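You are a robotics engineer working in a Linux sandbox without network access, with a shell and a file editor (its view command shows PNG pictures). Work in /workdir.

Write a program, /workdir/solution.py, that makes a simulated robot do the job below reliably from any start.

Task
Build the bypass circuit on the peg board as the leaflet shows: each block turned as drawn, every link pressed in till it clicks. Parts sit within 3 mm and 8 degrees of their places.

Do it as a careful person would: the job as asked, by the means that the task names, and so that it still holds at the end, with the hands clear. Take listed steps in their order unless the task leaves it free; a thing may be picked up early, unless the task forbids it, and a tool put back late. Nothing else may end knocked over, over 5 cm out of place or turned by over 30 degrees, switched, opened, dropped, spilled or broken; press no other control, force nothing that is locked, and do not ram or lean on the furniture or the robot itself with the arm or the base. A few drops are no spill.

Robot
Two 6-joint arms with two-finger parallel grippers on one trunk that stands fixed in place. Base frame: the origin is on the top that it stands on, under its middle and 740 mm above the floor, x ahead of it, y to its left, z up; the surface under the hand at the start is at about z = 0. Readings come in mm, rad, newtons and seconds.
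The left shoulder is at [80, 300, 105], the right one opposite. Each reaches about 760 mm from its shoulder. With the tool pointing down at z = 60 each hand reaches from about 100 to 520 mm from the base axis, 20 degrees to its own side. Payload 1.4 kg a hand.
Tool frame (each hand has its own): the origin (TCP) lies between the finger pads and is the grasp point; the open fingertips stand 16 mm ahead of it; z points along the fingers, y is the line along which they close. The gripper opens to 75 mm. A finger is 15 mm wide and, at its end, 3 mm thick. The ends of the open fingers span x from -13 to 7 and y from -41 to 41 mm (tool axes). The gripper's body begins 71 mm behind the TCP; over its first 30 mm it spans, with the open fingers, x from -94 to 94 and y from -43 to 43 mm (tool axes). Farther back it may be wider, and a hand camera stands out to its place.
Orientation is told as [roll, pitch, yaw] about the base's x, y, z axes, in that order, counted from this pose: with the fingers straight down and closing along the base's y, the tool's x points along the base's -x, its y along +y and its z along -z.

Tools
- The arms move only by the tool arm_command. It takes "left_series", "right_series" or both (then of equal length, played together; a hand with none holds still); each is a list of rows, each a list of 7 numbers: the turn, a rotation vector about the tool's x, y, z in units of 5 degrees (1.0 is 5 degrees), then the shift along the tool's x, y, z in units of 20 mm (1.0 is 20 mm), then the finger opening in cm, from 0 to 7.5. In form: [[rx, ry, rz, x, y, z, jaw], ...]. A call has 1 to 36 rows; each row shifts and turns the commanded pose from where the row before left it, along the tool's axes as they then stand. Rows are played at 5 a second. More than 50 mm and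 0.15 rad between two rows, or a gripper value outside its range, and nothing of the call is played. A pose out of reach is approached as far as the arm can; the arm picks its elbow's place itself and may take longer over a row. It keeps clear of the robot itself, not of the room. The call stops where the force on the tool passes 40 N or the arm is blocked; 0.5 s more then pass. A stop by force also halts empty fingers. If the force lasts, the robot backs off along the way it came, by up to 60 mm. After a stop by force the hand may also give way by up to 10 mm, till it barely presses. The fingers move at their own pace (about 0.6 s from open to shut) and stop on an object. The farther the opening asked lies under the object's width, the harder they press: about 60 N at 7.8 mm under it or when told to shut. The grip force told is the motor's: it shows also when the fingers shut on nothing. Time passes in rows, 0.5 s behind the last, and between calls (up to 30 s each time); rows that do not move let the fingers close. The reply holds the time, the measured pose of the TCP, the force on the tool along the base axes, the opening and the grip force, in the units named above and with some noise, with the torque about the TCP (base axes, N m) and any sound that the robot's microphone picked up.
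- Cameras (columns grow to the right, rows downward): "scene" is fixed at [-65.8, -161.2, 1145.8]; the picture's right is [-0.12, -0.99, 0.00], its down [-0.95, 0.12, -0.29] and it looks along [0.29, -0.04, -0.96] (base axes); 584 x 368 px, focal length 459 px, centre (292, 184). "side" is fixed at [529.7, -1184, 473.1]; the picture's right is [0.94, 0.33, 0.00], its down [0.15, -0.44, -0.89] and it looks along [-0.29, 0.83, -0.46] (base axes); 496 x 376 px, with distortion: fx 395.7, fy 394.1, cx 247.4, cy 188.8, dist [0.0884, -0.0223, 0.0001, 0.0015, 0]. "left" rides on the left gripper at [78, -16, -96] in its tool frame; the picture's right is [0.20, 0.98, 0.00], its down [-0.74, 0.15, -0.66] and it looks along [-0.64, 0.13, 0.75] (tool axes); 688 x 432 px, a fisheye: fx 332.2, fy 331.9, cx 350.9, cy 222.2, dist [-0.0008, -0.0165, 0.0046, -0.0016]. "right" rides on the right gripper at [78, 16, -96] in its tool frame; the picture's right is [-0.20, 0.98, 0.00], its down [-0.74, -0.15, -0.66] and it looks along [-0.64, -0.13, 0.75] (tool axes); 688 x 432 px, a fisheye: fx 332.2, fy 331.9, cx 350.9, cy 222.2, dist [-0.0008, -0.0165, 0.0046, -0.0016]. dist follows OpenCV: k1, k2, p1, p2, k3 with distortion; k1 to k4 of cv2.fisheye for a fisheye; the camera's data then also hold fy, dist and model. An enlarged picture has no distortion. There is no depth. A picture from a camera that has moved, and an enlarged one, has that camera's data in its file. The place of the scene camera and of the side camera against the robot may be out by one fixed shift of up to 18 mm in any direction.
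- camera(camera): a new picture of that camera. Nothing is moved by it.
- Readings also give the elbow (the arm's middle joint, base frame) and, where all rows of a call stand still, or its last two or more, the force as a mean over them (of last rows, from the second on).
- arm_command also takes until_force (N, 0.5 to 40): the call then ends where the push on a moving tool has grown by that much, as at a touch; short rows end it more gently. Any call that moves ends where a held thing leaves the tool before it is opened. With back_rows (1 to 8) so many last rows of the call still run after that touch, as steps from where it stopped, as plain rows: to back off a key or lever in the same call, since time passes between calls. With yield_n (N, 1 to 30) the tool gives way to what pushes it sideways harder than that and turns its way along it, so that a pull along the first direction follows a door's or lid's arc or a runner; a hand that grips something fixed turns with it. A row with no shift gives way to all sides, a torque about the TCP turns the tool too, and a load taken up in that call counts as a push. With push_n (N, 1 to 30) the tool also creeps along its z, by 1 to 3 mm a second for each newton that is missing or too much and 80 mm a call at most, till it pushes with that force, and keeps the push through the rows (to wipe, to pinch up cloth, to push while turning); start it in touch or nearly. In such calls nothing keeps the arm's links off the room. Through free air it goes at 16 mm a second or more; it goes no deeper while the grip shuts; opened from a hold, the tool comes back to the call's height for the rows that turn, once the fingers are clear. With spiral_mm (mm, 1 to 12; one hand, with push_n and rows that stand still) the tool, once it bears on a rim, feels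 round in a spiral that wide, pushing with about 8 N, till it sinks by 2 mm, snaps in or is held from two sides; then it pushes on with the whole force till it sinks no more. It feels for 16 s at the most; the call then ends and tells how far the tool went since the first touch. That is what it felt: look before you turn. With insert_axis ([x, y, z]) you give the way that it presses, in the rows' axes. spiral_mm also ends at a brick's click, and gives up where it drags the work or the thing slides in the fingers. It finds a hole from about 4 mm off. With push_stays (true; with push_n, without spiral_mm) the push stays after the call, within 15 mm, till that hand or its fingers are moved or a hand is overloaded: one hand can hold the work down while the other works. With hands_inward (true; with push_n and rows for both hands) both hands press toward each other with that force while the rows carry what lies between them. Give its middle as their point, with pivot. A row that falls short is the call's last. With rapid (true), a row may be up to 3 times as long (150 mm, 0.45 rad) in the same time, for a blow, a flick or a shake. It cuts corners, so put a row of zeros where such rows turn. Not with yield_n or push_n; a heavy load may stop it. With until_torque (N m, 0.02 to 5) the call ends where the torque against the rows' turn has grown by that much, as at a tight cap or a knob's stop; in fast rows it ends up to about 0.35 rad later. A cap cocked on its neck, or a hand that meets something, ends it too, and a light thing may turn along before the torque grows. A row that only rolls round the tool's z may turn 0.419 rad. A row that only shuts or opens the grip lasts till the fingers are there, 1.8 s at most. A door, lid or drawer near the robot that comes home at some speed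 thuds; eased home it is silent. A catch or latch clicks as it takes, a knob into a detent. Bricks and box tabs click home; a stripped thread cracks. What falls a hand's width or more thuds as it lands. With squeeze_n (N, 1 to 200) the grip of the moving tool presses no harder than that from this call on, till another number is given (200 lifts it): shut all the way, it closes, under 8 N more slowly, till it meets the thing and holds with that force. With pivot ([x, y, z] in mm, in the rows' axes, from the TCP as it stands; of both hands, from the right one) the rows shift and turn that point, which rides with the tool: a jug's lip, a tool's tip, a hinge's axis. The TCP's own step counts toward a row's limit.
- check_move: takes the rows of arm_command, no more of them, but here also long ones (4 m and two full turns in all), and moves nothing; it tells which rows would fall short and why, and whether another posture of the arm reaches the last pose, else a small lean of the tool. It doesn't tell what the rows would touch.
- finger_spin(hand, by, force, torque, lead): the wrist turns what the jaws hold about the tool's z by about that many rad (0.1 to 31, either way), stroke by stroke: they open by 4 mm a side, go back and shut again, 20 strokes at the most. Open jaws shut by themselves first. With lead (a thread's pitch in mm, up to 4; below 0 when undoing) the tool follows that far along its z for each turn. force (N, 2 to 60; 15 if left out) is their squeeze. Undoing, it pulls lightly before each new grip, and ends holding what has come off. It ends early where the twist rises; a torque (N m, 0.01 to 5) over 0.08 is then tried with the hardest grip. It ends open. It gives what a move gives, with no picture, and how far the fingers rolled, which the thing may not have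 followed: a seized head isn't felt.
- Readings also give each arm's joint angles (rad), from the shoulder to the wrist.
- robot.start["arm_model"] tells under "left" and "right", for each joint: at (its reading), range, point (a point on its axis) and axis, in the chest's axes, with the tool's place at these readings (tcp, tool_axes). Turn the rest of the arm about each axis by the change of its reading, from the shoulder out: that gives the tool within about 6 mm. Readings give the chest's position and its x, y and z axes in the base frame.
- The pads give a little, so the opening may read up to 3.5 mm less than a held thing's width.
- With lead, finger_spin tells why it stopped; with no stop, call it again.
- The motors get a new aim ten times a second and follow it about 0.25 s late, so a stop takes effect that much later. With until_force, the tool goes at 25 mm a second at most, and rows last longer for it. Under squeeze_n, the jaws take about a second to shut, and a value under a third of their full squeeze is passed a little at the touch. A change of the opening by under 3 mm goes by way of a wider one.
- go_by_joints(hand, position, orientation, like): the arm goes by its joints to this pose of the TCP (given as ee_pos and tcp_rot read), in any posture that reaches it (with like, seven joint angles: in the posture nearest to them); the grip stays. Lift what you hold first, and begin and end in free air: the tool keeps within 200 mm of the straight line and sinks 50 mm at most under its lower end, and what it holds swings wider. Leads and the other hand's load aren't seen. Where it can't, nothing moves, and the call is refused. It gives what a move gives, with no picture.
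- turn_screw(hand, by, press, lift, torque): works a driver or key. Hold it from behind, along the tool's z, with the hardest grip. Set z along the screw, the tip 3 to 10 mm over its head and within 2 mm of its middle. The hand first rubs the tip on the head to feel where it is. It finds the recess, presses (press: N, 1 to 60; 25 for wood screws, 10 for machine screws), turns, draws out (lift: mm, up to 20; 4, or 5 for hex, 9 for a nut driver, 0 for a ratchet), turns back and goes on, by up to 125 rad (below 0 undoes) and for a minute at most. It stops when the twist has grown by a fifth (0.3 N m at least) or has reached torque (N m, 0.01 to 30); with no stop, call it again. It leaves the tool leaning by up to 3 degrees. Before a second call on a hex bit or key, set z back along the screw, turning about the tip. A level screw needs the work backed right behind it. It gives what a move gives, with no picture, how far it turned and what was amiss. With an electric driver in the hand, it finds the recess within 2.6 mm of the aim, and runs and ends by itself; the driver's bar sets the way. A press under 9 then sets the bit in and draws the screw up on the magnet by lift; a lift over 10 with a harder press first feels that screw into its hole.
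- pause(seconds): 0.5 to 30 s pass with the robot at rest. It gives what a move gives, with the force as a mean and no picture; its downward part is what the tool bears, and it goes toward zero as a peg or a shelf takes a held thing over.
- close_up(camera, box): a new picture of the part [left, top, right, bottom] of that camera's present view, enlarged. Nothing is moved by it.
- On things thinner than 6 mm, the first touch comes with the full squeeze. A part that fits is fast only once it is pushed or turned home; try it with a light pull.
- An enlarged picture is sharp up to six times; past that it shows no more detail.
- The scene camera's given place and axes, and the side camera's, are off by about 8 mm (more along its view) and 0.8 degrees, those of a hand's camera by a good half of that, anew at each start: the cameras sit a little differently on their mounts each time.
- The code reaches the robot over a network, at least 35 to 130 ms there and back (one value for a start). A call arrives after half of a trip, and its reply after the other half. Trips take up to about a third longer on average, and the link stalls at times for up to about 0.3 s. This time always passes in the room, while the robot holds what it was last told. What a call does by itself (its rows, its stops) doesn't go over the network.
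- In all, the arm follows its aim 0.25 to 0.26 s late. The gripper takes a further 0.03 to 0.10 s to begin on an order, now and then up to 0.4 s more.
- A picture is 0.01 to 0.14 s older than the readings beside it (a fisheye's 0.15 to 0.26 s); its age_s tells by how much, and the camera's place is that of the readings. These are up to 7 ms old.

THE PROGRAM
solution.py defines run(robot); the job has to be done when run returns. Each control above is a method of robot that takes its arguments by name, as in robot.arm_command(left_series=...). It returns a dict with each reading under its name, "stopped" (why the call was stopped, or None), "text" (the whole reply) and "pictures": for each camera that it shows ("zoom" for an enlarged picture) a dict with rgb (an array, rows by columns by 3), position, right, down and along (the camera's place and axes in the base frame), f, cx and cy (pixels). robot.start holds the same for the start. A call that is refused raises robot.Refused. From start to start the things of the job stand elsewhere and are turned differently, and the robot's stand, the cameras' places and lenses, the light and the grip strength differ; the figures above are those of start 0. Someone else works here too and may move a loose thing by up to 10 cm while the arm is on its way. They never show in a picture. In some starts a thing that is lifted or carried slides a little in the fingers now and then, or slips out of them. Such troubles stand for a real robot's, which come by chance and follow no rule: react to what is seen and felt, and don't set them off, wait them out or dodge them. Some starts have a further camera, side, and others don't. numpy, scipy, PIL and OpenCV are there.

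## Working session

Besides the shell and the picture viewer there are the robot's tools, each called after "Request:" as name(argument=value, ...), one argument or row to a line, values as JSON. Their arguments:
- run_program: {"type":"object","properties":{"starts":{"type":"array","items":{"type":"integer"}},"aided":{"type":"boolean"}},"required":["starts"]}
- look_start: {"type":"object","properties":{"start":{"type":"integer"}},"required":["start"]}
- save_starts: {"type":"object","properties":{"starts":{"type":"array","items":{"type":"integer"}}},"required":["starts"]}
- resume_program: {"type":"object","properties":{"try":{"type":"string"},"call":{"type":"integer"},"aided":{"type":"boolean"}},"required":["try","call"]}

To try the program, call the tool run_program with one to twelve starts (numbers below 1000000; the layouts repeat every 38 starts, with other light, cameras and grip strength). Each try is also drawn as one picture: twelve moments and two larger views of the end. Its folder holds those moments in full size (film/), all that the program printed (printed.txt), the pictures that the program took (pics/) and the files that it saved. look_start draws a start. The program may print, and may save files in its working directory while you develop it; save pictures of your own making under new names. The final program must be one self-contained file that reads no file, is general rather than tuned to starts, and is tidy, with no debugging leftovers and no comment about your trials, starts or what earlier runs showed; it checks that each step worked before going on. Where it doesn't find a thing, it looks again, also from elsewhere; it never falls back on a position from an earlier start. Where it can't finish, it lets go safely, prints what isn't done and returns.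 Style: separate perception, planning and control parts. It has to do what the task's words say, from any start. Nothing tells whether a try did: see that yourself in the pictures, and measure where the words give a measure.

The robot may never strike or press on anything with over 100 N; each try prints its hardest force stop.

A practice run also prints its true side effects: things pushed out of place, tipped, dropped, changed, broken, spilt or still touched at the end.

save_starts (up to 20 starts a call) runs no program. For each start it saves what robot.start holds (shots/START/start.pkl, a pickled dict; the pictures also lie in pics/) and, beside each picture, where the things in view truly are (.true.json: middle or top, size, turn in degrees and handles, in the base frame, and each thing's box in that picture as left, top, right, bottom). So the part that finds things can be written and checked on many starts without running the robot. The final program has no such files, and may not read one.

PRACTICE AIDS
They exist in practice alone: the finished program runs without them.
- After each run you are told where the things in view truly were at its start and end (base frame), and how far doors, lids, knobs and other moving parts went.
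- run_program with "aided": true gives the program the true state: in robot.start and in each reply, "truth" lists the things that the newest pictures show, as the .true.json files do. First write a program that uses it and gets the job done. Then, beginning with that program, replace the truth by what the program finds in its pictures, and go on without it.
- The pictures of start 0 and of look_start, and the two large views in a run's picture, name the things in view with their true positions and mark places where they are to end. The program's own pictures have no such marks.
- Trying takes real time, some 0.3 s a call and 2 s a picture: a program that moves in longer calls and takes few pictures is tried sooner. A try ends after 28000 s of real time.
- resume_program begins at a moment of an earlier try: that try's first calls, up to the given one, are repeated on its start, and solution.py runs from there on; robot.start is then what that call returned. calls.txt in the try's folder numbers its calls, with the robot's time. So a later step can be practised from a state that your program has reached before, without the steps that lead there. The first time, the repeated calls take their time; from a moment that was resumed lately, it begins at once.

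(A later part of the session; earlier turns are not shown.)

```bash
cd /workdir; cat src/30_arm.py src/35_layout.py src/40_room.py
```

```text
# ======================================================================
# The arms' kinematics and calibration
# ======================================================================

SIDES = {"left": 1, "right": -1}
DOWN = np.diag([-1.0, 1.0, -1.0])
SHOULDER_OFFSET, UPPER_ARM, FOREARM, WRIST_LINK = 20.0, 264.0, (245.0, 60.0), 74.0
LIMBS, ELBOW_KINK = np.array([UPPER_ARM, math.hypot(*FOREARM)]), math.atan2(FOREARM[1], FOREARM[0])
TCP_FROM_WRIST = np.array([-44.0, 0.0, -166.3])
BACKLASH = np.array([0.11, 0.06, 0.02, 0.04, 0.10, 0.08]) * DEG


def arm_base(side):
    return np.array([60.0, 300.0 * side, 105.0])


def joint_limits(side):
    """Of the turn, shoulder, elbow, wrist pitch, wrist swing and roll."""
    turn_range = (-3.0, 2.55) if side > 0 else (-2.55, 3.0)
    return np.array([turn_range, (-1.53, 2.05), (0.5, 3.05), (-1.535, 1.535), (-1.535, 1.535), (-2.055, 2.055)]).T


def joint_frames(side, joints):
    """The frames behind each joint and, last, the tool's."""
    steps = [pose(rot_z(joints[0]), arm_base(side)),
             pose(rot_y(joints[1]), (SHOULDER_OFFSET, 0, 0)),
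             pose(rot_y(joints[2] - np.pi / 2), (0, 0, UPPER_ARM)),
             pose(rot_y(joints[3] - np.pi / 2), (FOREARM[0], 0, FOREARM[1])),
             pose(rot_x(joints[4]), (0, 0, -WRIST_LINK)),
             pose(rot_z(joints[5])),
             pose(DOWN, TCP_FROM_WRIST)]
    return list(itertools.accumulate(steps, np.matmul))


def forward(side, joints):
    return joint_frames(side, joints)[-1]


def to_cylinder(joints):
    """The turn, the wrist's reach and height from the shoulder, and the hand's pitch, swing and roll."""
    slopes = np.array([joints[1], joints[1] + joints[2] - ELBOW_KINK])
    return np.array([joints[0], LIMBS @ np.sin(slopes), LIMBS @ np.cos(slopes), joints[1:4].sum() - np.pi, *joints[4:]])


def from_cylinder(heading, ahead, up, pitch, swing, roll):
    """The joint angles for these coordinates, or None if the wrist is too far."""
    cosine = (ahead ** 2 + up ** 2 - LIMBS @ LIMBS) / (2 * LIMBS.prod())
    if abs(cosine) > 1:
        return None
    bend = math.acos(cosine)
    shoulder = math.atan2(ahead, up) - math.atan2(LIMBS[1] * math.sin(bend), LIMBS[0] + LIMBS[1] * cosine)
    elbow = bend + ELBOW_KINK
    return np.array([heading, shoulder, elbow, wrap(pitch + np.pi - shoulder - elbow), swing, roll])


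def solve_joints(side, tool):
    """The joint angles for a pose of the tool, or None if it is too far."""
    hand = tool[:3, :3] @ DOWN
    wrist = tool[:3, 3] - hand @ TCP_FROM_WRIST - arm_base(side)
    heading = math.atan2(wrist[1], wrist[0])
    local = rot_z(-heading) @ hand
    pitch = math.atan2(local[0, 2], local[2, 2])
    return from_cylinder(heading, math.hypot(*wrist[:2]) - SHOULDER_OFFSET + WRIST_LINK * math.sin(pitch),
                         wrist[2] + WRIST_LINK * math.cos(pitch), pitch,
                         math.atan2(-local[1, 2], math.hypot(*local[1, :2])), math.atan2(*local[1, :2]))


def nominal_mount(side):
    """The hand camera's pose in the tool's frame, as designed."""
    along = unit(np.array([-0.643, 0.133 * side, 0.754]))
    right = unit(np.cross([0, 0, -1], along))
    return pose(np.stack([right, np.cross(along, right), along], 1), (78.2, -16.2 * side, -96.4))


MOUNTS = {side: nominal_mount(side) for side in SIDES.values()}


class Calibration:
    """A Kalman filter for the board's place, and each arm's joint errors and camera mount."""

    def __init__(self):
        self.state = np.zeros(27)
        arm = [1.0 * DEG, 1.0 * DEG, 1.5 * DEG, 2.0 * DEG, 2.0 * DEG, 2.0 * DEG, *spread(0.35, 0.35, 3.5, 3.5)]
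        self.covariance = np.diag(np.square([30, 30, 3 * DEG, *arm, *arm]))

    def _arm(self, side, state):
        state = self.state if state is None else state
        return state[3:15] if side > 0 else state[15:]

    def board(self, state=None):
        return flat_pose(*(self.state if state is None else state)[:3])

    def offsets(self, side, state=None):
        return self._arm(side, state)[:6]

    def mount(self, side, state=None):
        return MOUNTS[side] @ twist_pose(self._arm(side, state)[6:])

    def camera(self, side, joints, state=None):
        return forward(side, joints + self.offsets(side, state)) @ self.mount(side, state)

    def _jacobian(self, function):
        value = function(self.state)
        return value, np.stack([(function(self.state + 1e-4 * axis) - value) / 1e-4 for axis in np.eye(27)], 1)

    def _update(self, mismatch, noise):
        """Drive mismatch(state) toward zero, unless it is far beyond belief."""
        value, jacobian = self._jacobian(mismatch)
        weight = np.linalg.inv(jacobian @ self.covariance @ jacobian.T + noise)
        if value @ weight @ value > 50:
            return False
        gain = self.covariance @ jacobian.T @ weight
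        self.state = self.state - gain @ value
        self.covariance = self.covariance - gain @ jacobian @ self.covariance
        return True

    def see_fingers(self, side, seen, covariance):
        """`seen` is the tool's pose in its own camera."""
        return self._update(lambda state: pose_twist(self.mount(side, state) @ seen),
                            covariance + np.diag(spread(0.1, 0.1, 0.2, 0.2) ** 2))

    def see_board(self, side, joints, seen, covariance):
        def mismatch(state):
            return pose_twist(inverse(self.board(state)) @ self.camera(side, joints, state) @ seen)
        return self._update(mismatch, covariance + np.diag(spread(0.2, 0.2, 0.7, 0.6) ** 2))

    def doubt(self, side, joints):
        """How far the board may seem moved to this camera: deviations of a twist in the camera's frame."""
        camera = inverse(self.board()) @ self.camera(side, joints)
        _, jacobian = self._jacobian(
            lambda state: pose_twist(inverse(self.camera(side, joints, state)) @ self.board(state) @ camera))
        return np.sqrt(np.diag(jacobian @ self.covariance @ jacobian.T))


# ======================================================================
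# Perception: what stands where
# ======================================================================

WORKSPACE = np.array([-70.0, -900.0]), np.array([720.0, 740.0])


def levelled(frame):
    return flat_pose(frame[0, 3], frame[1, 3], yaw_of(frame))


def locate(members, view, guess, ranges, deviation):
    """Fit a large thing that stands on the table within the ranges of x, y and yaw round a guess."""
    coarse = twist_grid(0, 0, (ranges[2] * DEG, 3 * DEG), (ranges[0], 5), (ranges[1], 5), 0)
    fine = twist_grid(0, 0, (3 * DEG, 0.75 * DEG), (14, 2), (14, 2), 0)
    return max((find_pose(members, view, rough, deviation, fine, best=1, reaches=(5, 3, 2, 1.5))
                for rough in search_poses(members, view, guess, coarse, 8, best=4, most=120)),
               key=lambda fit: fit.score)


def find_clutter(view, blockers):
    """Prisms over whatever is bigger than a part, unlike the table, and at its far side."""
    top = TopView(view, (560, WORKSPACE[0][1]), (760, WORKSPACE[1][1]), 0.0, blockers)
    table = TopView(view, (400, -700), (600, 600), 0.0, blockers).usual
    tints = top.tints(table)
    strange = ((np.abs(tints[..., :2]).max(-1) > 0.2) | (tints[..., 2] < -0.7)) & top.shown
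    strange = cv2.morphologyEx(strange.astype(np.uint8), cv2.MORPH_OPEN, np.ones((2, 2)))
    bodies = []
    for contour in cv2.findContours(strange, cv2.RETR_EXTERNAL, cv2.CHAIN_APPROX_SIMPLE)[0]:
        if cv2.contourArea(contour) * top.CELL ** 2 > 2700:
            columns, rows = cv2.approxPolyDP(cv2.convexHull(contour), 1.5, True)[:, 0].T
            foot = top.points[rows, columns]
            bodies.append(Body(Solid(np.vstack([foot, foot + (0, 0, 55)]), spacing=20.0), np.eye(4), 5.0))
    return bodies


def fit_fingers(view, tool, opening):
    """The tool's pose as its own camera sees it."""
    mount = inverse(tool) @ view[1]
    fit = fit_pose([(finger_silhouette(opening), inverse(mount))], view, view[1], spread(0.35, 0.35, 3.5, 3.5),
                   reaches=(8, 5, 3, 1.5, 0.8, 0.6))
    into_camera = adjoint(inverse(mount))
    return replace(fit, pose=fit.pose @ inverse(mount), information=into_camera.T @ fit.information @ into_camera)


def fit_load(view, tool, opening, kind, held):
    """The pose in the tool's frame of a part that may have slid or swung between the fingers, or None."""
    deviation = np.array([1.5 * DEG, 10 * DEG, 1.5 * DEG, 6, 1.0, 5])
    twists = twist_grid(0, (36 * DEG, 6 * DEG), 0, (14, 2), 0, (8, 2))
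    members, fingers = [(kind.shape, held)], gripper_blockers(tool, opening, 0.7)
    fit = max(fit_pose(members, view, tool, deviation, fingers),
              find_pose(members, view, tool, deviation, twists, 3, fingers, best=3), key=lambda fit: fit.score)
    return inverse(tool) @ fit.pose @ held if fit.support > 0.55 else None


class Layout:
    """What is known of the table: the fixed things, the loose parts, the filled slots and what has been seen."""

    def __init__(self, calibration):
        self.calibration = calibration
        self.rack = self.leaflet = None
        self.clutter, self.loose, self.filled = [], [], []
        self.cells = np.mgrid[-30:680:20, WORKSPACE[0][1] + 10:WORKSPACE[1][1]:20].reshape(2, -1).T
        self.seen = np.zeros(len(self.cells), bool)

    @property
    def board(self):
        return self.calibration.board()

    def missing(self):
        """How many parts of each kind are not yet on the board."""
        return collections.Counter(slot.kind for slot in SLOTS if slot not in self.filled)

    def board_members(self):
        pegs = [(PEG, shift(slot.x, slot.y, BOARD_SIZE[2]))
                for slot in SLOTS if not slot.kind.is_link and slot not in self.filled]
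        return [(PLATE, np.eye(4)), *pegs, *((slot.kind.shape, slot.pose) for slot in self.filled)]

    def plates(self):
        tabs = [Body(TAB, self.board @ shift(0, side * (BOARD_SIZE[1] / 2 + 11), 0)) for side in (-1, 1)]
        rack = [] if self.rack is None else [Body(RACK.covers[0], self.rack)]
        return [Body(PLATE.covers[0], self.board), *tabs, *rack, *ARM_PLATES]

    def fittings(self):
        """The free pegs and the parts in place."""
        return [Body(shape.covers[0], self.board @ frame) for shape, frame in self.board_members()[1:]]

    def furniture(self):
        return MAST + self.clutter + ([] if self.leaflet is None else [Body(LEAFLET_STAND, self.leaflet, 6.0)])

    def fixed_bodies(self):
        return self.plates() + self.fittings() + self.furniture()

    def near(self, point, radius):
        """Which cells of the table lie round a point."""
        return np.linalg.norm(self.cells - point[:2], axis=1) < radius

    def open_table(self):
        """The cells round the board that have been seen, where a part may be set down if nothing lies there."""
        return self.cells[self.seen & self.near(self.board[:3, 3], 360) & (np.abs(self.cells[:, 0] - 310) < 210)]

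    def unseen(self):
        """The cells within reach that have not been seen, and where a part could lie."""
        within_reach = np.any([self.near(arm_base(side), 680) for side in SIDES.values()], 0)
        cells = self.cells[~self.seen & within_reach & self.near(self.board[:3, 3], 680)]
        feet = [Body(ARM_PLATES[0].solid, plate.pose) for plate in ARM_PLATES]
        return cells[~hidden(np.insert(cells, 2, 2.0, 1), np.array([320.0, 0.0, 1e5]), self.furniture() + feet)]

    def see_fixed_things(self, view, robot):
        """Find the rack, the leaflet and the clutter in the scene camera's view."""
        rack = locate([(RACK, np.eye(4))], view, shift(330, -100, 0), (130, 620, 9), spread(0.1, 2, 10, 0.1))
        leaflet = locate([(LEAFLET, np.eye(4))], view, shift(540, 0, 0), (90, 520, 12), spread(0.7, 2, 10, 2))
        self.rack = levelled(rack.pose) if rack.support > 0.5 else None
        self.leaflet = levelled(leaflet.pose) if leaflet.support > 0.5 else None
        self.clutter = []
        self.clutter = find_clutter(view, robot + self.furniture())

    def fit_board(self, view, robot, doubt):
        """The board in a hand's view, given the deviations of a twist of the camera."""
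        camera, members, guess = view[1], self.board_members(), self.board
        screens = robot + [part.body for part in self.loose if part.doubt < 10]
        swing = 2.2 * math.hypot(doubt[:2].max(), doubt[3:5].max() / pose_gap(camera, guess)[0])
        if swing > 1.5 * DEG:
            twists = twist_grid(*[(swing, 1.5 * DEG)] * 2, (2.2 * doubt[2], 2.5 * DEG), 0, 0, (min(2.2 * doubt[5], 32), 8))
            seen = inverse(camera) @ guess
            rough = find_pose([(shape, seen @ frame) for shape, frame in members], view, camera,
                              2 * doubt + spread(0.5, 0.5, 2, 2), twists, 8, screens, 5, (8, 5, 3, 1.5, 1))
            guess = rough.pose @ seen
        return fit_pose(members, view, guess, spread(0.7, 0.7, 2, 2), screens, (3, 2, 1, 0.8))

    def sits(self, view, robot, board, slot):
        """Whether the slot's part shows in its place; None if this view can't tell."""
        others = [Body(other.kind.shape.covers[0], board @ other.pose) for other in self.filled if other is not slot]
        place = board @ slot.pose
        fit = fit_pose([(slot.kind.shape, np.eye(4))], view, place, spread(2, 3, 1.5, 1.5), robot + others)
        distance, angle = pose_gap(place, fit.pose)
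        return None if fit.count < 40 else bool(fit.support > 0.55 and distance < 2.0 and angle < 5 * DEG)

    def see_rack(self, view, robot):
        """Bring the rack's place up to date from a hand's view."""
        if self.rack is not None:
            fit = fit_pose([(RACK, np.eye(4))], view, self.rack, spread(0.2, 1.0, 4, 1), robot, (6, 3, 1.5, 1))
            if fit.count > 60 and fit.support > 0.55:
                self.rack = levelled(fit.pose)

    def see_parts(self, view, robot, low, high, doubt, expected=()):
        """Bring the loose parts in a region up to date; gives those seen."""
        supports = self.plates() + self.fittings()
        screens = robot + self.furniture() + self.fittings()
        top = TopView(view, low, high, 16.0, screens)
        seen = []
        for fresh in find_parts(view, top, self.missing(), expected, supports, screens + self.plates()):
            known = [part for part in self.loose if part.kind is fresh.kind and part not in seen
                     and np.linalg.norm(part.centre - fresh.centre) < 30]
            part = min(known, key=lambda part: np.linalg.norm(part.centre - fresh.centre), default=fresh)
            part.pose, part.doubt, part.score = fresh.pose, doubt, fresh.score
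            seen.append(part)
        self.loose = seen + [part for part in self.loose if part not in seen and top.share_shown(part.centre) < 0.97
                             and not any(part.overlaps(other) for other in seen)]
        clear = cv2.erode(top.shown.astype(np.uint8), np.ones((25, 25)), borderValue=0)
        index = np.round((self.cells - low) / top.CELL).astype(int)
        inside = np.all((index >= 0) & (index < clear.shape), 1)
        self.seen[inside] |= clear[tuple(index[inside].T)] > 0
        return seen


# ======================================================================
# Planning: room for the arms, and paths
# ======================================================================

ARM_PIECES = [  # the index of the joint frame that carries the piece, and the piece
    (0, coarse_box((-36, -36, -105), (36, 36, 0))),
    (1, coarse_box((-36, -42, -36), (36, 42, 306))),
    (2, coarse_box((-42, -45, -42), (80, 45, 92))),
    (2, coarse_box((60, -38, 26), (278, 38, 94))),
    (3, coarse_box((-45, -42, -108), (52, 42, 34))),
    (5, coarse_box((-34, -34, -70), (34, 34, 34))),
    (6, coarse_box((-96, -44, -101), (9, 44, -62))),
]
CAMERA_CASE = box((-12, -12, -22), (12, 12, 2), spacing=8.0)
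CAMERA_STALK = coarse_box((0, -24, -125), (80, 24, -100))
KEEP_OUT = [((84, -22, -128), 65), ((-36, 0, -68), 119), ((-23, 0, 19), 103)]   # spheres that bar the upper arm's axis
FINGER_BODIES = {side: [Solid(piece.corners, spacing=3.0 + 5 * index) for index, piece in enumerate(pieces)]
                 + [box((-95, min(side, 26 * side), -71), (7, max(side, 26 * side), -42), spacing=10.0)]
                 for side, pieces in FINGER_PIECES.items()}


def hand_bodies(side, tool, opening):
    bodies = [Body(piece, tool @ shift(0, finger * opening / 2, 0), margin)
              for finger, pieces in FINGER_BODIES.items() for piece, margin in zip(pieces, (0.0, 1.0, 3.0))]
    return bodies + [Body(CAMERA_CASE, tool @ MOUNTS[side], 3.0), Body(CAMERA_STALK, tool, 3.0)]


def arm_bodies(side, joints, opening):
    """All of an arm, from its foot to its fingers."""
    frames = joint_frames(side, joints)
    return [Body(piece, frames[index], 4.0) for index, piece in ARM_PIECES] + hand_bodies(side, frames[-1], opening)


class Room:
    """What stands in an arm's way, above a floor."""

    def __init__(self, bodies, floor=-np.inf):
        self.bodies, self.floor = bodies, floor
        self.centres = np.array([apply(body.pose, body.solid.centre) for body in bodies])
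        self.reaches = np.array([body.solid.radius + body.margin for body in bodies])
        self.planes = [body.solid.planes @ inverse(body.pose) - [0, 0, 0, body.margin] for body in bodies]

    def clearance(self, movers, enough=10.0):
        """The least gap between the movers and the room, margins taken off, or `enough`."""
        def gap(points, planes):
            return (points @ planes[:, :3].T + planes[:, 3]).max(-1).min()

        least = enough
        for mover in movers:
            centre, reach = apply(mover.pose, mover.solid.centre), mover.solid.radius + mover.margin
            if centre[2] - reach - self.floor < least:
                least = min(least, apply(mover.pose, mover.solid.corners)[:, 2].min() - mover.margin - self.floor)
            for index in np.flatnonzero(np.linalg.norm(self.centres - centre, axis=1) - self.reaches - reach < least):
                if gap(centre, self.planes[index]) - reach < least:
                    body = self.bodies[index]
                    corners = apply(inverse(mover.pose) @ body.pose, body.solid.corners)
                    least = min(least, gap(corners, mover.solid.planes) - body.margin - mover.margin,
                                gap(apply(mover.pose, mover.solid.hull_points), self.planes[index]) - mover.margin)
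        return least


@dataclass
class Posture:
    """What decides an arm's outline, apart from its joint angles."""
    side: int
    offsets: np.ndarray
    opening: float = 75.0
    load: Body = None         # a held part, in the tool's frame

    def joints_for(self, tool, spare=0.06):
        """Joint angles that put the tool there and keep off the joints' ends, or None."""
        joints = solve_joints(self.side, tool)
        return joints if joints is not None and self.allows(joints, spare) else None

    def allows(self, joints, spare):
        low, high = joint_limits(self.side)
        if np.any(joints - self.offsets < low + spare) or np.any(joints - self.offsets > high - spare):
            return False
        _, ahead, _, pitch, _, _ = to_cylinder(joints)
        if SHOULDER_OFFSET + ahead - WRIST_LINK * math.sin(pitch) < 70 + 100 * spare:
            return False
        if ahead > 330:
            return True
        frames = joint_frames(self.side, joints - self.offsets)
        centres = apply(inverse(frames[1]) @ frames[-1], [np.multiply(centre, (1, self.side, 1)) for centre, _ in KEEP_OUT])
        centres[:, 2] -= np.clip(centres[:, 2], 0, UPPER_ARM)
        return np.all(np.linalg.norm(centres, axis=1) > [radius + 50 * spare for _, radius in KEEP_OUT])

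    def clearance(self, room, joints, enough=10.0):
        bodies = arm_bodies(self.side, joints, self.opening)[2:]
        if self.load:
            bodies.append(Body(self.load.solid, forward(self.side, joints) @ self.load.pose))
        return room.clearance(bodies, enough)


def line_path(posture, start, end, step):
    """Joint angles that take the tool straight from one pose to another, or None."""
    path = [posture.joints_for(tool, -0.1) for tool in poses_between(start, end, step, step / 200)]
    return None if any(joints is None for joints in path) else path


def sweep(start, end):
    """Joint angles between two postures, with the wrist kept level as it swings round the arm's foot."""
    a, b = to_cylinder(start), to_cylinder(end)
    heading, ahead, up, pitch, swing, roll = np.abs(b - a)
    length = math.hypot(heading * (max(a[1], b[1]) + 120) + 170 * swing, ahead + 240 * pitch, up) + 45 * roll
    count = int(max(length / 28, math.hypot(heading + roll, pitch, swing) / 0.11)) + 1
    return [from_cylinder(*(a + (b - a) * share)) for share in np.arange(1, count + 1) / count]


def raised(joints, height, inward=0.0, upright=0.0):
    """A posture with the wrist higher, nearer by a share and the hand straighter by a share."""
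    heading, ahead, up, pitch, swing, roll = to_cylinder(joints)
    up = min(up + height, 400.0)
    ahead = min(ahead + inward * (230 - ahead), math.sqrt(505 ** 2 - up ** 2))
    return from_cylinder(heading, ahead, up, pitch * (1 - upright), swing * (1 - upright), roll)


def find_path(posture, room, start, end, wanted=12.0):
    """A free way between two postures, as low as may be, or None."""
    ends = [(to_cylinder(joints), posture.clearance(room, joints, wanted)) for joints in (start, end)]

    def is_free(joints):
        need = min(wanted, *(gap - 1.5 + 0.12 * np.abs((to_cylinder(joints) - place) * [300, 1, 1, 200, 200, 60]).max()
                             for place, gap in ends))
        return posture.allows(joints, -0.1) and posture.clearance(room, joints, need) >= need

    random = np.random.default_rng(0)
    detours = [[]] + [[raised(joints, height, inward, inward) for joints in (start, end)]
                      for inward in (0.0, 0.4, 1.0) for height in (12, 25, 45, 80, 130)]
    detours += [[raised(joints, *random.random(3) * [180, 1, 1]) + random.normal(0, [0.25, 0, 0, 0, 0, 0.6])
                 for joints in (start, end)] for _ in range(60)]
    for stops in detours:
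        legs = [sweep(a, b) for a, b in zip([start] + stops, stops + [end])]
        path = [joints for leg in legs for joints in leg + leg[-1:]][:-1]
        if all(map(is_free, path[::5] + path)):
            return path
    return None


def viewpoints(posture, room, target, distances, clearance):
    """Postures (cost, joint angles) in which the hand's camera has the target in front of the fingers."""
    found = []
    for distance, tilt, heading in itertools.product(distances, (0, -18, 18, 34), np.arange(16) * np.pi / 8):
        axes = rot_z(heading) @ rot_y(-tilt * DEG) @ DOWN
        sight = axes @ unit(np.array([-0.45, 0.1 * posture.side, 0.89]))
        eye = target - distance * sight
        joints = posture.joints_for(pose(axes, eye - axes @ MOUNTS[posture.side][:3, 3]), 0.12)
        if joints is not None and posture.clearance(room, joints, clearance) >= clearance \
                and not hidden((target - 40 * sight)[None], eye, room.bodies)[0]:
            found.append((distance / 60 + abs(tilt) / 25, joints))
    return found
```

```bash
cd /workdir; cat src/45_grasps.py src/50_planner.py; cat dev/rl.py dev/env.py dev/data.py dev/ed.py dev/build.py
```

```text
# ======================================================================
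# Planning: grasps and handovers
# ======================================================================

@dataclass(eq=False)
class Grasp:
    pose: np.ndarray          # of the tool, in the part's frame
    axis: int                 # the part's axis along which the fingers close
    width: float
    cost: float = 0.0
    entry: np.ndarray = None  # the tool's pose before the fingers close, which may turn the part
    span: float = None        # the width that the part shows to the fingers then

    def __post_init__(self):
        if self.entry is None:
            self.entry, self.span = self.pose, self.width


def grasps(kind, part_pose):
    """The ways to pinch a part from above, the best first."""
    down = -part_pose[2, :3]
    widths = kind.size - [0, 0, kind.is_link * PIN_LENGTH]
    found = []
    for axis, sign in itertools.product(range(3), (1, -1)):
        if abs(down[axis]) > np.sin(28 * DEG):
            continue
        closing = sign * np.eye(3)[axis]
        ahead = unit(down - down[axis] * np.eye(3)[axis])
        across = np.cross(closing, ahead)
        half_depth, half_length = np.abs([ahead, across]) @ widths / 2
        slides = (0, -3, 3) if half_length < 10 else (0,) if kind.is_link and axis == 2 else (0, -8, 8)
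        for lean, overlap, slide in itertools.product((0, -14, 14, -28, 26, -38, -46), (1.0, 0.6), slides):
            axes = np.stack([across, closing, ahead], 1) @ rot_y(lean * DEG)
            lowest = max(ahead @ axes @ [x, 0, FINGERTIP] for x in (-7, 6))
            pad = across @ axes @ [-2, 0, 10]
            depth = overlap * min(2 * half_depth - 2.8, 13.0) - half_depth
            position = kind.centre + (depth - lowest) * ahead + (slide - pad) * across
            found.append(Grasp(pose(axes, position), axis, widths[axis],
                               (lean / 20) ** 2 + 5 * (1 - overlap) + 1.5 * bool(slide)))
    return sorted(found, key=lambda grasp: grasp.cost)


def skewed(kind, grasp):
    """Variants of a grasp that meet the part at an angle and turn it square as the fingers close."""
    if kind.is_link and grasp.axis == 0:
        return
    closing = grasp.pose[:3, 1]
    along = unit(np.eye(3)[np.argmax(np.abs(grasp.pose[:3, 2]))])
    for yaw, roll in itertools.product((0, -15, 15, -30, 30), (0, -20, 20) if kind.is_link else (0,)):
        if yaw or roll:
            rotation = turn(along * yaw * DEG) @ turn(np.cross(closing, along) * roll * DEG)
            entry = pose(rotation, kind.centre - rotation @ kind.centre) @ grasp.pose
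            span = grasp.width + 30 * math.sin(abs(yaw) * DEG) + 12 * math.sin(abs(roll) * DEG)
            yield replace(grasp, entry=entry, span=span, cost=grasp.cost + (abs(yaw) + abs(roll)) / 10)


MEETING_TURNS = Rotation.random(1500, random_state=0).as_matrix()
MEETING_GAP, MEETING_RUN = 9.0, 45.0


def hands_fit(giver, given, taker, taken):
    """The room that two hands leave each other on one part, in the handover and on their ways out."""
    least = 10.0
    for give, take, back, forth in ((0, 1, 0, 0), (0, 1, 0, 12), (1, 0, 0, 0), (1, 0, 12, 0)):
        a = hand_bodies(giver, given.pose @ shift(0, 0, -back), given.width + 2 * MEETING_GAP * give)
        b = hand_bodies(taker, taken.pose @ shift(0, 0, -forth), taken.width + 2 * MEETING_GAP * take)
        least = min(Room(a).clearance(b, least), Room(b).clearance(a, least))
    return least


def find_meeting(giver, given, taker, taken, room):
    """A pose in the air at which one arm can take a part from the other, or None."""
    options = []
    for position, rotation in itertools.product(((260, 0, 140), (330, 0, 140), (280, 0, 200)), MEETING_TURNS):
        place = pose(rotation, position)
        tools = place @ given.pose, place @ taken.pose
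        if max(tool[2, 2] for tool in tools) > 0.2 or (tools[0][1, 2] - tools[1][1, 2]) * giver.side > 0:
            continue
        joints = [posture.joints_for(tool @ shift(0, 0, -back), 0.12)
                  for posture, tool in zip((giver, taker), tools) for back in (0, MEETING_RUN)]
        if all(angles is not None for angles in joints):
            options.append((position[2] / 100 + np.abs(np.array(joints)[:, 3:]).max(), place, joints))
    for _, place, joints in sorted(options, key=lambda option: option[0])[:40]:
        giving, taking = arm_bodies(giver.side, joints[0], 75), arm_bodies(taker.side, joints[2], 75)
        apart = min(Room(a).clearance(b[:6], 25) for a, b in ((giving, taking), (taking, giving)))
        if apart >= 25 and all(posture.clearance(room, angles, 15) >= 15
                               for posture, angles in zip((giver, giver, taker, taker), joints)):
            return place
    return None


# ======================================================================
# Planning: which part goes where, by which hand
# ======================================================================

HOVER = 35.0
SPOT = Solid([(46 * np.cos(a), 46 * np.sin(a), z) for a in np.arange(12) * np.pi / 6 for z in (1, 20)], spacing=12.0)


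def parked(side):
    return np.array([2.3 * side, 0.1, 1.6, 1.44, 0.0, 0.0])


def looking_width(grasp):
    """An opening at which the camera sees the whole part between the fingers."""
    return min(75.0, grasp.span + 44)


@dataclass(frozen=True)
class Care:
    """How much room a grasp has to leave."""
    gap: float                # between the open finger and the part
    clearance: float          # to everything else
    skews: bool = False
    spares_loose_parts: bool = True


CARES = [Care(6.0, 1.5), Care(4.0, -0.5), Care(4.0, -0.5, True), Care(4.0, -4.0, True, False)]


@dataclass
class Delivery:
    """Where a held part goes: into a slot, onto the table, or to the other hand."""
    target: np.ndarray
    cost: float
    slot: Slot = None
    taken: Grasp = None


@dataclass
class Plan:
    part: Part
    side: int
    grasp: Grasp
    care: Care
    hover: np.ndarray         # joint angles above the grasp
    cost: float


def resting(kind, part_pose):
    """The part laid squarely on the table at the origin, the same side up."""
    up = part_pose[2, :3]
    axis = np.argmax(np.abs(up))
    rotation = turn_onto(np.sign(up[axis]) * np.eye(3)[axis], np.array([0.0, 0.0, 1.0]))
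    if up[axis] < 0 and axis == 2:
        rotation = rot_x(np.pi)
    centred = pose(rotation, -rotation @ kind.centre)
    return lifted(centred, -apply(centred, kind.bounds.corners)[:, 2].min())


class Planner:
    """Plans the next move of one part toward the open slots of its kind."""

    def __init__(self, layout, part, slots, joints, care):
        self.layout, self.part, self.kind, self.joints, self.care = layout, part, part.kind, joints, care
        self.others = [other.body for other in layout.loose if other is not part]
        self.slots = [slot for slot in slots if slot.kind is part.kind and self.is_free(layout.board @ slot.pose, -2.0)]
        self.postures = {side: Posture(side, layout.calibration.offsets(side)) for side in joints}
        self.rooms = {side: Room(layout.fixed_bodies() + self.others * care.spares_loose_parts
                                 + arm_bodies(-side, parked(-side), 75), floor=-3.0) for side in joints}
        self.upright_grasps = [grasp for grasp in grasps(part.kind, np.eye(4)) if grasp.cost < 2.0]
        self.into_slot = functools.cache(self._into_slot)

    def is_free(self, part_pose, clearance, bodies=()):
        bodies = [*bodies, *self.others]
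        return not bodies or Room(bodies).clearance([Body(self.kind.bounds, part_pose)], clearance) >= clearance

    def access(self, side, part_pose, grasp, picking=False):
        """The cost and the hover posture of picking along the fingers or of placing from above, or None."""
        posture, tool = self.postures[side], part_pose @ (grasp.entry if picking else grasp.pose)
        low = posture.joints_for(tool)
        high = None if low is None else posture.joints_for(backed(tool, HOVER) if picking else lifted(tool, HOVER))
        if high is None:
            return None
        opening = (grasp.span if picking else grasp.width) + 2 * self.care.gap
        gap = replace(posture, opening=opening).clearance(self.rooms[side], low, 5.0)
        if gap < self.care.clearance or replace(posture, opening=looking_width(grasp)).clearance(
                self.rooms[side], high, 5.0) < self.care.clearance + 2:
            return None
        return 0.6 * (5.0 - gap) + 0.3 * abs(low[5]) + 1.5 * max(0.0, 0.9 - high[2]), high

    def _into_slot(self, side, grasp):
        """The best way to seat the part as it is held, or None."""
        if self.kind.is_link and grasp.axis != 1:
            return None
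        options = []
        for slot, yaw in itertools.product(self.slots, np.arange(0, 6, self.kind.period)):
            target = self.layout.board @ slot.pose @ pose(rot_z(yaw))
            if access := self.access(side, target, grasp):
                options.append(Delivery(target, access[0], slot))
        return min(options, key=lambda option: option.cost, default=None)

    def spots(self, near):
        """Free places on the table, those first that are near a point and the board."""
        places = self.layout.open_table()
        order = np.argsort(np.linalg.norm(places - near[:2], axis=1)
                           + 1.5 * np.linalg.norm(places - self.layout.board[:2, 3], axis=1))
        room = Room(self.layout.fixed_bodies() + self.others)
        return (place for place in places[order] if room.clearance([Body(SPOT, shift(*place, 0))], 1.0) >= 1.0)

    def onto_table(self, side, grasp, rest, onward):
        """A free place where the part can be set down in this rest, or None.

        With `onward`, a hand must be able to seat it from there.
        """
        if (rest @ grasp.pose)[2, 2] > -0.7:
            return None
        seating = [(other, next_grasp) for next_grasp in self.upright_grasps * onward for other in self.postures
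                   if self.into_slot(other, next_grasp)]
        if onward and not seating:
            return None
        middle = np.array([330.0, 200.0 * side])
        for place in self.spots(self.part.centre if onward else middle):
            options = []
            for yaw in np.arange(12) * np.pi / 6:
                target = flat_pose(*place, yaw) @ rest
                if self.postures[side].joints_for(lifted(target @ grasp.pose, HOVER + 20), 0.15) is None:
                    continue
                costs = [next_grasp.cost for other, next_grasp in seating if self.postures[other].joints_for(
                    lifted(target @ next_grasp.pose, HOVER + 20), 0.25) is not None]
                if costs or not onward:
                    options.append((min(costs, default=0.0), yaw, target))
            for _, _, target in sorted(options, key=lambda option: option[:2]):
                if self.access(side, target, grasp) and (
                        not onward or any(self.access(other, target, next_grasp, True) for other, next_grasp in seating)):
                    return Delivery(target, 8.0)
        return None

    def to_other_hand(self, side, grasp):
        """A handover after which the other hand can stand the part upright, or None."""
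        takes = [taken for taken in self.upright_grasps if taken.axis != grasp.axis
                 and (not self.kind.is_link or 0 in (taken.axis, grasp.axis))]
        room = Room(self.layout.fixed_bodies(), floor=25.0)
        for taken in sorted(takes, key=lambda taken: taken.cost + 3 * (self.into_slot(-side, taken) is None)):
            if hands_fit(side, grasp, -side, taken) > 1.5:
                meeting = find_meeting(self.postures[side], grasp, self.postures[-side], taken, room)
                if meeting is not None:
                    return Delivery(meeting, 8.0, taken=taken)
        return None

    def ways(self):
        """The kinds of delivery as functions of side and grasp, the best first."""
        rest, upright = resting(self.kind, self.part.pose), resting(self.kind, np.eye(4))
        relay = functools.partial(self.onto_table, rest=upright, onward=True)
        aside = [functools.partial(self.onto_table, rest=attitude, onward=False) for attitude in (upright, rest)]
        if self.part.pose[2, 2] > 0.8:
            return [self.into_slot, relay, aside[0]]
        return [self.into_slot, relay, aside[0], self.to_other_hand, aside[1]]

    def delivery(self, side, grasp, may_hand_over):
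        """What to do with the part as it is now held, or None."""
        ways = [way for way in self.ways() if may_hand_over or way != self.to_other_hand]
        return next(filter(None, (way(side, grasp) for way in ways)), None)

    def plan(self, direct_only=False):
        """The grasp that leads to the best delivery, or None."""
        picks, options = [], grasps(self.kind, self.part.pose)
        if self.care.skews:
            options = [variant for grasp in options for variant in skewed(self.kind, grasp)]
        for grasp in options:
            for side in self.postures:
                if direct_only and picks and grasp.cost > 2.0:
                    continue
                if access := self.access(side, self.part.pose, grasp, True):
                    travel = np.abs(access[1] - self.joints[side]).max()
                    gaps = [pose_gap(miss, self.part.pose @ grasp.entry) for miss in self.part.misses]
                    cost = (grasp.cost + access[0] + 0.8 * min(travel, 1.5)
                            + 3 * sum(distance < 12 and angle < 10 * DEG for distance, angle in gaps))
                    picks.append(Plan(self.part, side, grasp, self.care, access[1], cost))
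        picks.sort(key=lambda pick: pick.cost)
        direct = [replace(pick, cost=pick.cost + delivery.cost) for pick in picks[:40]
                  if (delivery := self.into_slot(pick.side, pick.grasp))]
        best = min(direct, key=lambda pick: pick.cost, default=None)
        if direct_only or (best and best.cost < picks[0].cost + 8):
            return best
        for way in self.ways()[1:]:
            for pick in picks[:40 if way == self.to_other_hand else 6]:
                if way(pick.side, pick.grasp):
                    return replace(pick, cost=pick.cost + 8)
        return best


from data import *
class Run:
    def __init__(s,name):
        s.dir=glob.glob(f'/workdir/runs/{name}*')[0]; s.log=pickle.load(open(s.dir+'/log.pkl','rb')); s.meta={e[1]:e for e in s.log if e[0] in('pic','scene')}
    def pic(s,n):
        e=s.meta[n]; rgb=cv2.imread(f'{s.dir}/p{n}.png')[...,::-1].copy()
        if e[0]=='pic': return Picture({**e[2],'rgb':rgb})
        return Picture(dict(rgb=rgb,f=e[2][0],cx=e[3][0]+.5,cy=e[3][1]+.5,position=e[4][:3,3],right=e[4][:3,0],down=e[4][:3,1],along=e[4][:3,2]))
    def get(s,what,n=None): return [e for e in s.log if e[0]==what and (n is None or e[1]==n)]
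    def robot(s,n):
        e=s.meta[n]
        if e[0]=='scene': return [b for k in (1,-1) for b in arm_bodies(k,parked(k)+[0,0,0,.05,0,0],75)]
        _,_,_,side,cam,tool,op,q,q2=e; return gripper_blockers(tool,op)+arm_bodies(side,q,op)[:2]+arm_bodies(-side,q2,75)
def restore(d):
    C=Calibration(); C.state=d['state'][:len(C.state)].copy() if len(d['state'])>=len(C.state) else np.r_[d['state'],np.zeros(len(C.state)-len(d['state']))]
    if d['cov'].shape==C.covariance.shape: C.covariance=d['cov'].copy()
    L=Layout(C); L.rack=d['rack']; L.leaflet=d['leaflet']; L.clutter=[Body(Solid(c,spacing=20.),np.eye(4),5.) for c in d['clutter']]
    L.loose=[Part(NAME[k],p,db,sc) for k,p,db,sc in d['loose']]; L.filled=[SLOTS[i] for i in d['filled']]; L.seen=d['seen'].copy(); return L
def ps(p): return f'{p.kind.name[:3]}({p.centre[0]:.0f},{p.centre[1]:.0f},{p.centre[2]:.0f} {att(p.pose)} {yaw_of(p.pose)/DEG:.0f} s{p.score:.0f})'
def crop(p,cam,kind,T,half=60,k=2,dots=True,bl=()):
    im=overlay(p,cam,[(kind.shape,np.eye(4))],T,bl,k=k) if dots else cv2.resize(p.rgb[...,::-1].copy(),None,fx=k,fy=k,interpolation=cv2.INTER_CUBIC)
    u=np.clip(p.project(apply(inverse(cam)@T,kind.centre)),half,[p.width-half,p.height-half]).astype(int); return im[(u[1]-half)*k:(u[1]+half)*k,(u[0]-half)*k:(u[0]+half)*k].copy()
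def label(im,t): cv2.putText(im,t,(2,13),0,.45,(0,255,255),1,cv2.LINE_AA); return im
def sheet(ims,cols,f='/tmp/o.png'):
    ims=list(ims); ims+=[np.zeros_like(ims[0])]*(-len(ims)%cols); cv2.imwrite(f,np.vstack([np.hstack(ims[i:i+cols]) for i in range(0,len(ims),cols)]))
import sys,pickle,glob,json,time; sys.path.insert(0,'/workdir/dev')
import build; build.load(globals())
from mont import mont
np.set_printoptions(precision=2,suppress=True,linewidth=170)
def overlay(pic,cam,members,group,blockers=(),img=None,col=(0,0,255),k=1):
    if img is None: img=cv2.resize(np.ascontiguousarray(pic.rgb[...,::-1]),None,fx=k,fy=k,interpolation=cv2.INTER_CUBIC)
    p,t,s=visible_outline(members,blockers,group,cam); uv=pic.project(apply(inverse(cam)@group,p))
    for u in uv[pic.contains(uv)]: cv2.circle(img,tuple(int(x) for x in ((u+.5)*k-.5)*16),12,col,-1,cv2.LINE_AA,4)
    return img
def att(T): return 'up' if T[2,2]>.8 else 'down' if T[2,2]<-.8 else 'lie'
from env import *
def tiles(n):
    t=pickle.load(open(glob.glob(f'/workdir/runs/00[567]_start{n}/tiles.pkl')[0],'rb')); return [Picture(c) for c in t]
def truth(n):
    seen={}
    for f in glob.glob(f'/workdir/shots/{n}/pics/*.true.json'):
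        for t in json.load(open(f))['things']: seen[(t['name'],tuple(t['centre']))]=t
    return list(seen.values())
def start(n): return pickle.load(open(f'/workdir/shots/{n}/start.pkl','rb'))
NAME={k.name:k for k in KINDS}
def scene(n):
    import os
    f=f'/tmp/scene{n}.pkl'
    if not os.path.exists(f):
        t=pickle.load(open(glob.glob(f'/workdir/runs/00[567]_start{n}/tiles.pkl')[0],'rb')); c=t[0]; k=int(np.ceil(c['position'][2]/c['f']/1.1))
        H,W=c['rgb'].shape[:2]; out=cv2.resize(c['rgb'],None,fx=k,fy=k,interpolation=cv2.INTER_CUBIC)
        U,V=np.meshgrid((np.arange(W*k)+.5-c['cx']*k)/(c['f']*k),(np.arange(H*k)+.5-c['cy']*k)/(c['f']*k))
        for z in t[1:]:
            u=(U*z['f']+z['cx']-.5).astype('f4'); v=(V*z['f']+z['cy']-.5).astype('f4'); h,w=z['rgb'].shape[:2]; m=(u>0)&(u<w-1)&(v>0)&(v<h-1)
            out[m]=cv2.remap(z['rgb'],u,v,cv2.INTER_CUBIC)[m]
        pickle.dump({**c,'rgb':out,'f':c['f']*k,'cx':c['cx']*k,'cy':c['cy']*k},open(f,'wb'))
    return Picture(pickle.load(open(f,'rb')))
def sub(f,a,b):
    import glob
    f=glob.glob('/workdir/src/'+f+'*.py')[0] if '/' not in f else f
    s=open(f).read(); assert s.count(a)==1,(f,a,s.count(a)); open(f,'w').write(s.replace(a,b))
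import glob,sys
def source(): return ''.join(open(f).read() for f in sorted(glob.glob('/workdir/src/*.py')))
def load(g):
    for f in sorted(glob.glob('/workdir/src/*.py')): exec(compile(open(f).read(),f,'exec'),g)
if __name__=='__main__':
    s=source().rstrip()+'\n'
    for f in sys.argv[1:]: s+='\n\n'+open(f).read()
    open('/workdir/solution.py','w').write(s); print(len(s.splitlines()),'lines')
```

```bash
cd /workdir; grep -n -E "SEAT|push|!" runs/018_start9/out.txt | sed -n 1,110p | cut -c1-190; tail -2 runs/018_start9/out.txt
```

```text
33:  75  193  SEAT tee block at (0, -90) on the board real 170
36:  81  199   push from [-0.2 -0.  10.5] [0.3 0.4 0.4]
37:  82  201    ! stopped in row 8 (right hand): the force on the tool changed by as much as was asked; the commanded pose now l  12.0 [[-2.0, 1.1, 1.1]]
38:  82  201   pushed True [0.6 0.5 0.7] [-2.0, 1.1, 1.1]
45: 100  232  SEAT inlet block at (0, 90) on the board real 214
48: 108  240   push from [-0.4 -0.4  6.9] [ 0.1  0.3 -0. ]
49: 109  241   pushed True [ 0.2  0.1 -0.5] [0.1, -0.1, 4.8]
56: 128  272  SEAT outlet block at (0, -30) on the board real 263
59: 134  278   push from [ 0.3 -0.1 10.8] [-0.  -0.1 -0.1]
60: 135  280    ! stopped in row 8 (right hand): the force on the tool changed by as much as was asked; the commanded pose now l  12.0 [[-2.6, -0.5, 1.3]]
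61: 135  280   pushed True [-0.   0.5 -0.6] [-2.6, -0.5, 1.3]
68: 155  314  SEAT tee block at (0, 30) on the board real 309
71: 165  324   push from [ 0.9 -0.6  9.4] [ 0.3  0.2 -0.1]
72: 166  326    ! stopped in row 8 (right hand): the force on the tool changed by as much as was asked; the commanded pose now l  12.0 [[-2.0, 0.1, 2.4]]
73: 166  326   pushed True [ 0.2 -0.2 -0.4] [-2.0, 0.1, 2.4]
86: 197  390  SEAT coil block at (72, -30) on the board real 381
89: 203  395   push from [ 0.2  0.6 10.9] [-0.2  0.1  0.1]
90: 204  398    ! stopped in row 8 (right hand): the force on the tool changed by as much as was asked; the commanded pose now l  12.0 [[0.0, -0.5, 1.9]]
91: 204  398   pushed True [ 0.2 -0.3  0.4] [0.0, -0.5, 1.9]
98: 222  426  SEAT sensor block at (-72, -30) on the board real 419
101: 232  436   push from [0.7 0.1 8. ] [-0.   0.  -0.2]
102: 233  438    ! stopped in row 7 (right hand): the force on the tool changed by as much as was asked; the commanded pose now l  12.0 [[-0.2, 0.4, 4.2]]
103: 233  438   pushed True [-0.2  0.3 -0.7] [-0.2, 0.4, 4.2]
110: 253  470  SEAT elbow block at (72, -90) on the board real 463
113: 263  479   push from [-1.5  1.   7.3] [-0.2  0.3 -0. ]
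114: 264  481   pushed True [ 0.5  0.  -1.1] [-0.1, 0.3, 4.6]
121: 283  512  SEAT elbow block at (-72, 30) on the board real 506
124: 289  518   push from [ 0.4 -0.4 10.9] [ 0.2 -0.   0.4]
125: 290  520    ! stopped in row 8 (right hand): the force on the tool changed by as much as was asked; the commanded pose now l  12.0 [[-2.6, -0.1, 2.7]]
126: 290  520   pushed True [ 0.2 -0.8  0.1] [-2.6, -0.1, 2.7]
133: 310  554  SEAT elbow block at (-72, -90) on the board real 554
136: 316  560   push from [-0.1  0.3  9.4] [-0.2  0.2  0.2]
137: 317  563    ! stopped in row 8 (right hand): the force on the tool changed by as much as was asked; the commanded pose now l  12.0 [[-0.8, 4.0, 5.3]]
138: 317  563   pushed True [ 0.4 -0.4 -0.9] [-0.8, 4.0, 5.3]
240: 576 1342  SEAT elbow block at (72, 30) on the board real 1179
243: 582 1348   push from [0.3 0.1 9.8] [0.  0.1 0.6]
244: 583 1350   pushed True [ 0.8 -0.3 -0.9] [-3.1, -0.5, 10.5]
261: 616 1419  SEAT long link at (36, -90) on the board real 1265
264: 626 1428   push from [ 0.2 -1.3  9.2] [ 0.2  0.1 -0.1]
265: 627 1430    ! stopped in row 8 (right hand): the force on the tool changed by as much as was asked; the commanded pose now l  12.0 [[-0.8, 0.7, 0.0]]
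266: 627 1430   pushed False [-1.9 -0.   4.7] [-0.8, 0.7, 0.0]
269: 634 1437   push from [ 0.2  0.1 10.3] [-0.1  0.1  0.6]
270: 635 1440    ! stopped in row 8 (right hand): the force on the tool changed by as much as was asked; the commanded pose now l snap 12.0 [[0.4, 0.2, 1.0]]
271: 636 1442    ! stopped in row 4 (right hand): the force on the tool changed by as much as was asked; the commanded pose now l  15.0 [[-0.4, 0.3, 4.0]]
272: 637 1444   pushed False [-2.4 -0.1 -8.1] [-2.5, -0.3, 28.8]
273: 638 1446    !  pop None [[0.6, -0.8, -1.0]]
276: 644 1451   push from [ 0.3  0.6 11.3] [ 0.  -0.3  0.1]
277: 645 1454    ! stopped in row 9 (right hand): the force on the tool changed by as much as was asked; the commanded pose now l snap 12.0 [[0.9, 0.4, 4.0]]
278: 646 1456    ! stopped in row 4 (right hand): the force on the tool changed by as much as was asked; the commanded pose now l  15.0 [[-2.0, 1.4, 1.8]]
279: 647 1458   pushed False [-2.8  0.1 -7. ] [-3.5, 0.9, 27.7]
280: 648 1460    !  pop None [[-0.2, -0.6, -1.5]]
290: 674 1501  SEAT short link at (0, 60) on the board real 1345
293: 680 1507   push from [-0.4 -0.3  9.8] [ 0.1 -0.   0.1]
294: 681 1509    !  snap 12.0 [[2.1, 2.2, 10.6]]
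295: 683 1513    ! stopped in row 8 (right hand): the force on the tool passed its limit at 42 N (the readings are from after the  30.0 [[-0.4, 3.6, 16.1]]
296: 683 1513   pushed False [ 0.3 -0.4 -3.9] [-0.4, 3.6, 16.1]
297: 684 1514    !  pop None [[0.4, -0.1, -1.6]]
300: 690 1520   push from [-0.1  0.4  9.6] [-0.  -0.2 -0.6]
301: 691 1522    ! stopped in row 7 (right hand): the force on the tool changed by as much as was asked; the commanded pose now l  12.0 [[-2.1, -0.6, 0.5]]
302: 691 1522   pushed False [ 0.7 -1.6  5.4] [-2.1, -0.6, 0.5]
305: 702 1532   push from [-0.2 -0.7  8.7] [0.2 0.2 0.2]
306: 703 1534    ! stopped in row 7 (right hand): the force on the tool changed by as much as was asked; the commanded pose now l  12.0 [[-2.0, -0.9, 0.2]]
307: 703 1534   pushed False [-0.4 -2.6  5.5] [-2.0, -0.9, 0.2]
317: 733 1585  SEAT short link at (0, 60) on the board real 1434
320: 741 1593   push from [0.3 0.7 9.6] [ 0.3  0.1 -0. ]
321: 742 1595    !  snap 12.0 [[-0.2, 4.7, 8.4]]
322: 744 1599    ! stopped in row 8 (right hand): the force on the tool passed its limit at 42 N (the readings are from after the  30.0 [[0.3, 4.7, 15.3]]
323: 744 1599   pushed False [-0.6 -0.9 -2.1] [0.3, 4.7, 15.3]
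324: 745 1601    !  pop None [[0.8, 0.9, -0.3]]
327: 753 1608   push from [-0.4 -0.4  7.8] [ 0.   0.2 -0.3]
328: 754 1610    !  snap 12.0 [[0.2, 1.9, 5.8]]
329: 755 1612    ! stopped in row 4 (right hand): the force on the tool changed by as much as was asked; the commanded pose now l  15.0 [[-1.3, 1.3, 5.6]]
330: 756 1614   pushed False [-1.7 -2.4 -5.4] [-1.4, 10.3, 29.6]
331: 757 1616    !  pop None [[0.1, 0.9, -0.8]]
334: 764 1622   push from [0.1 0.1 8.4] [ 0.1 -0.2 -0.1]
335: 765 1625    ! stopped in row 7 (right hand): the force on the tool changed by as much as was asked; the commanded pose now l snap 12.0 [[-1.3, -0.9, 1.8]]
336: 766 1627    ! stopped in row 4 (right hand): the force on the tool changed by as much as was asked; the commanded pose now l  15.0 [[-1.7, -0.8, 1.0]]
337: 767 1629   pushed False [-1.9 -2.5 -4.6] [-0.6, 8.9, 27.4]
338: 768 1630    !  pop None [[-1.0, 0.4, -1.2]]
348: 796 1679  SEAT short link at (0, 60) on the board real 1528
351: 802 1685   push from [ 0.4 -0.4 10.1] [-0.   0.3 -0.1]
352: 803 1687    ! stopped in row 8 (right hand): the force on the tool changed by as much as was asked; the commanded pose now l  12.0 [[-0.7, 1.2, 5.1]]
353: 803 1687   pushed False [ 0.9 -3.8  6.7] [-0.7, 1.2, 5.1]
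356: 810 1694   push from [-0.4 -0.  10.3] [-0.1 -0.   0.1]
357: 811 1696    ! stopped in row 8 (right hand): the force on the tool changed by as much as was asked; the commanded pose now l  12.0 [[-2.6, -0.7, 1.2]]
358: 811 1696   pushed False [ 0.9 -1.8  5.9] [-2.6, -0.7, 1.2]
361: 818 1702   push from [-0.6  0.2 10.3] [ 0.  -0.2 -0.1]
362: 819 1705    !  snap 12.0 [[0.9, 1.1, 7.6]]
363: 820 1707    ! stopped in row 4 (right hand): the force on the tool changed by as much as was asked; the commanded pose now l  15.0 [[-0.3, -0.4, 4.4]]
364: 821 1709   pushed False [-1.6 -0.8 -4.9] [0.5, 8.6, 27.4]
365: 822 1710    !  pop None [[-0.6, 1.0, -0.7]]
370: 835 1735    ! stopped in row 3 (right hand): the force on the tool changed by as much as was asked; the commanded pose now l  10.0 [[-1.6, -0.2, 2.4]]
376: 850 1761  SEAT long link at (36, -90) on the board real 1612
379: 856 1766   push from [ 0.7  0.2 11.6] [-0.4  0.   0.1]
380: 857 1769    ! stopped in row 9 (right hand): the force on the tool changed by as much as was asked; the commanded pose now l snap 12.0 [[-1.5, 0.4, 0.4]]
381: 858 1771    ! stopped in row 4 (right hand): the force on the tool changed by as much as was asked; the commanded pose now l  15.0 [[2.0, 1.3, 3.1]]
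382: 859 1773   pushed False [-2.2 -0.  -4.4] [3.4, 0.2, 26.7]
383: 860 1774    !  pop None [[-0.7, -0.2, -1.2]]
386: 868 1782   push from [ 0.  -0.4  8.7] [-0.1 -0.1 -0.2]
387: 869 1784    ! stopped in row 6 (right hand): the force on the tool changed by as much as was asked; the commanded pose now l  12.0 [[-1.3, -0.1, 1.6]]
388: 869 1784   pushed False [-1.6 -0.4  6.8] [-1.3, -0.1, 1.6]
391: 876 1790   push from [ 0.5  0.2 11.3] [ 0.  -0.4  0.2]
392: 877 1793    ! stopped in row 9 (right hand): the force on the tool changed by as much as was asked; the commanded pose now l snap 12.0 [[2.2, -0.3, 2.9]]
393: 878 1795    ! stopped in row 4 (right hand): the force on the tool changed by as much as was asked; the commanded pose now l  15.0 [[1.4, 0.6, 3.2]]
394: 879 1797   pushed False [-2.9  0.4 -4.4] [3.5, -0.1, 27.5]
395: 880 1799    !  pop None [[-0.5, -0.1, -0.5]]
405: 908 1840  SEAT long link at (36, -90) on the board real 1687
408: 918 1850   push from [-2.2  0.2  8.3] [0.  0.5 0.2]
409: 920 1854    ! stopped in row 4 (right hand): the force on the tool changed by as much as was asked; the commanded pose now l snap 15.0 [[-4.2, -0.1, 1.0]]
410: 921 1856   pushed False [-1.1 -0.8 -7.3] [3.2, -0.1, 28.3]
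7240 11093   board p7240 0.80 2650 [-0.6 -0.1  0.1  0.3  0.4 -0.2] doubt [0.  0.  0.  0.1 0.1 0.1]
7242 11102  END real 10531
```

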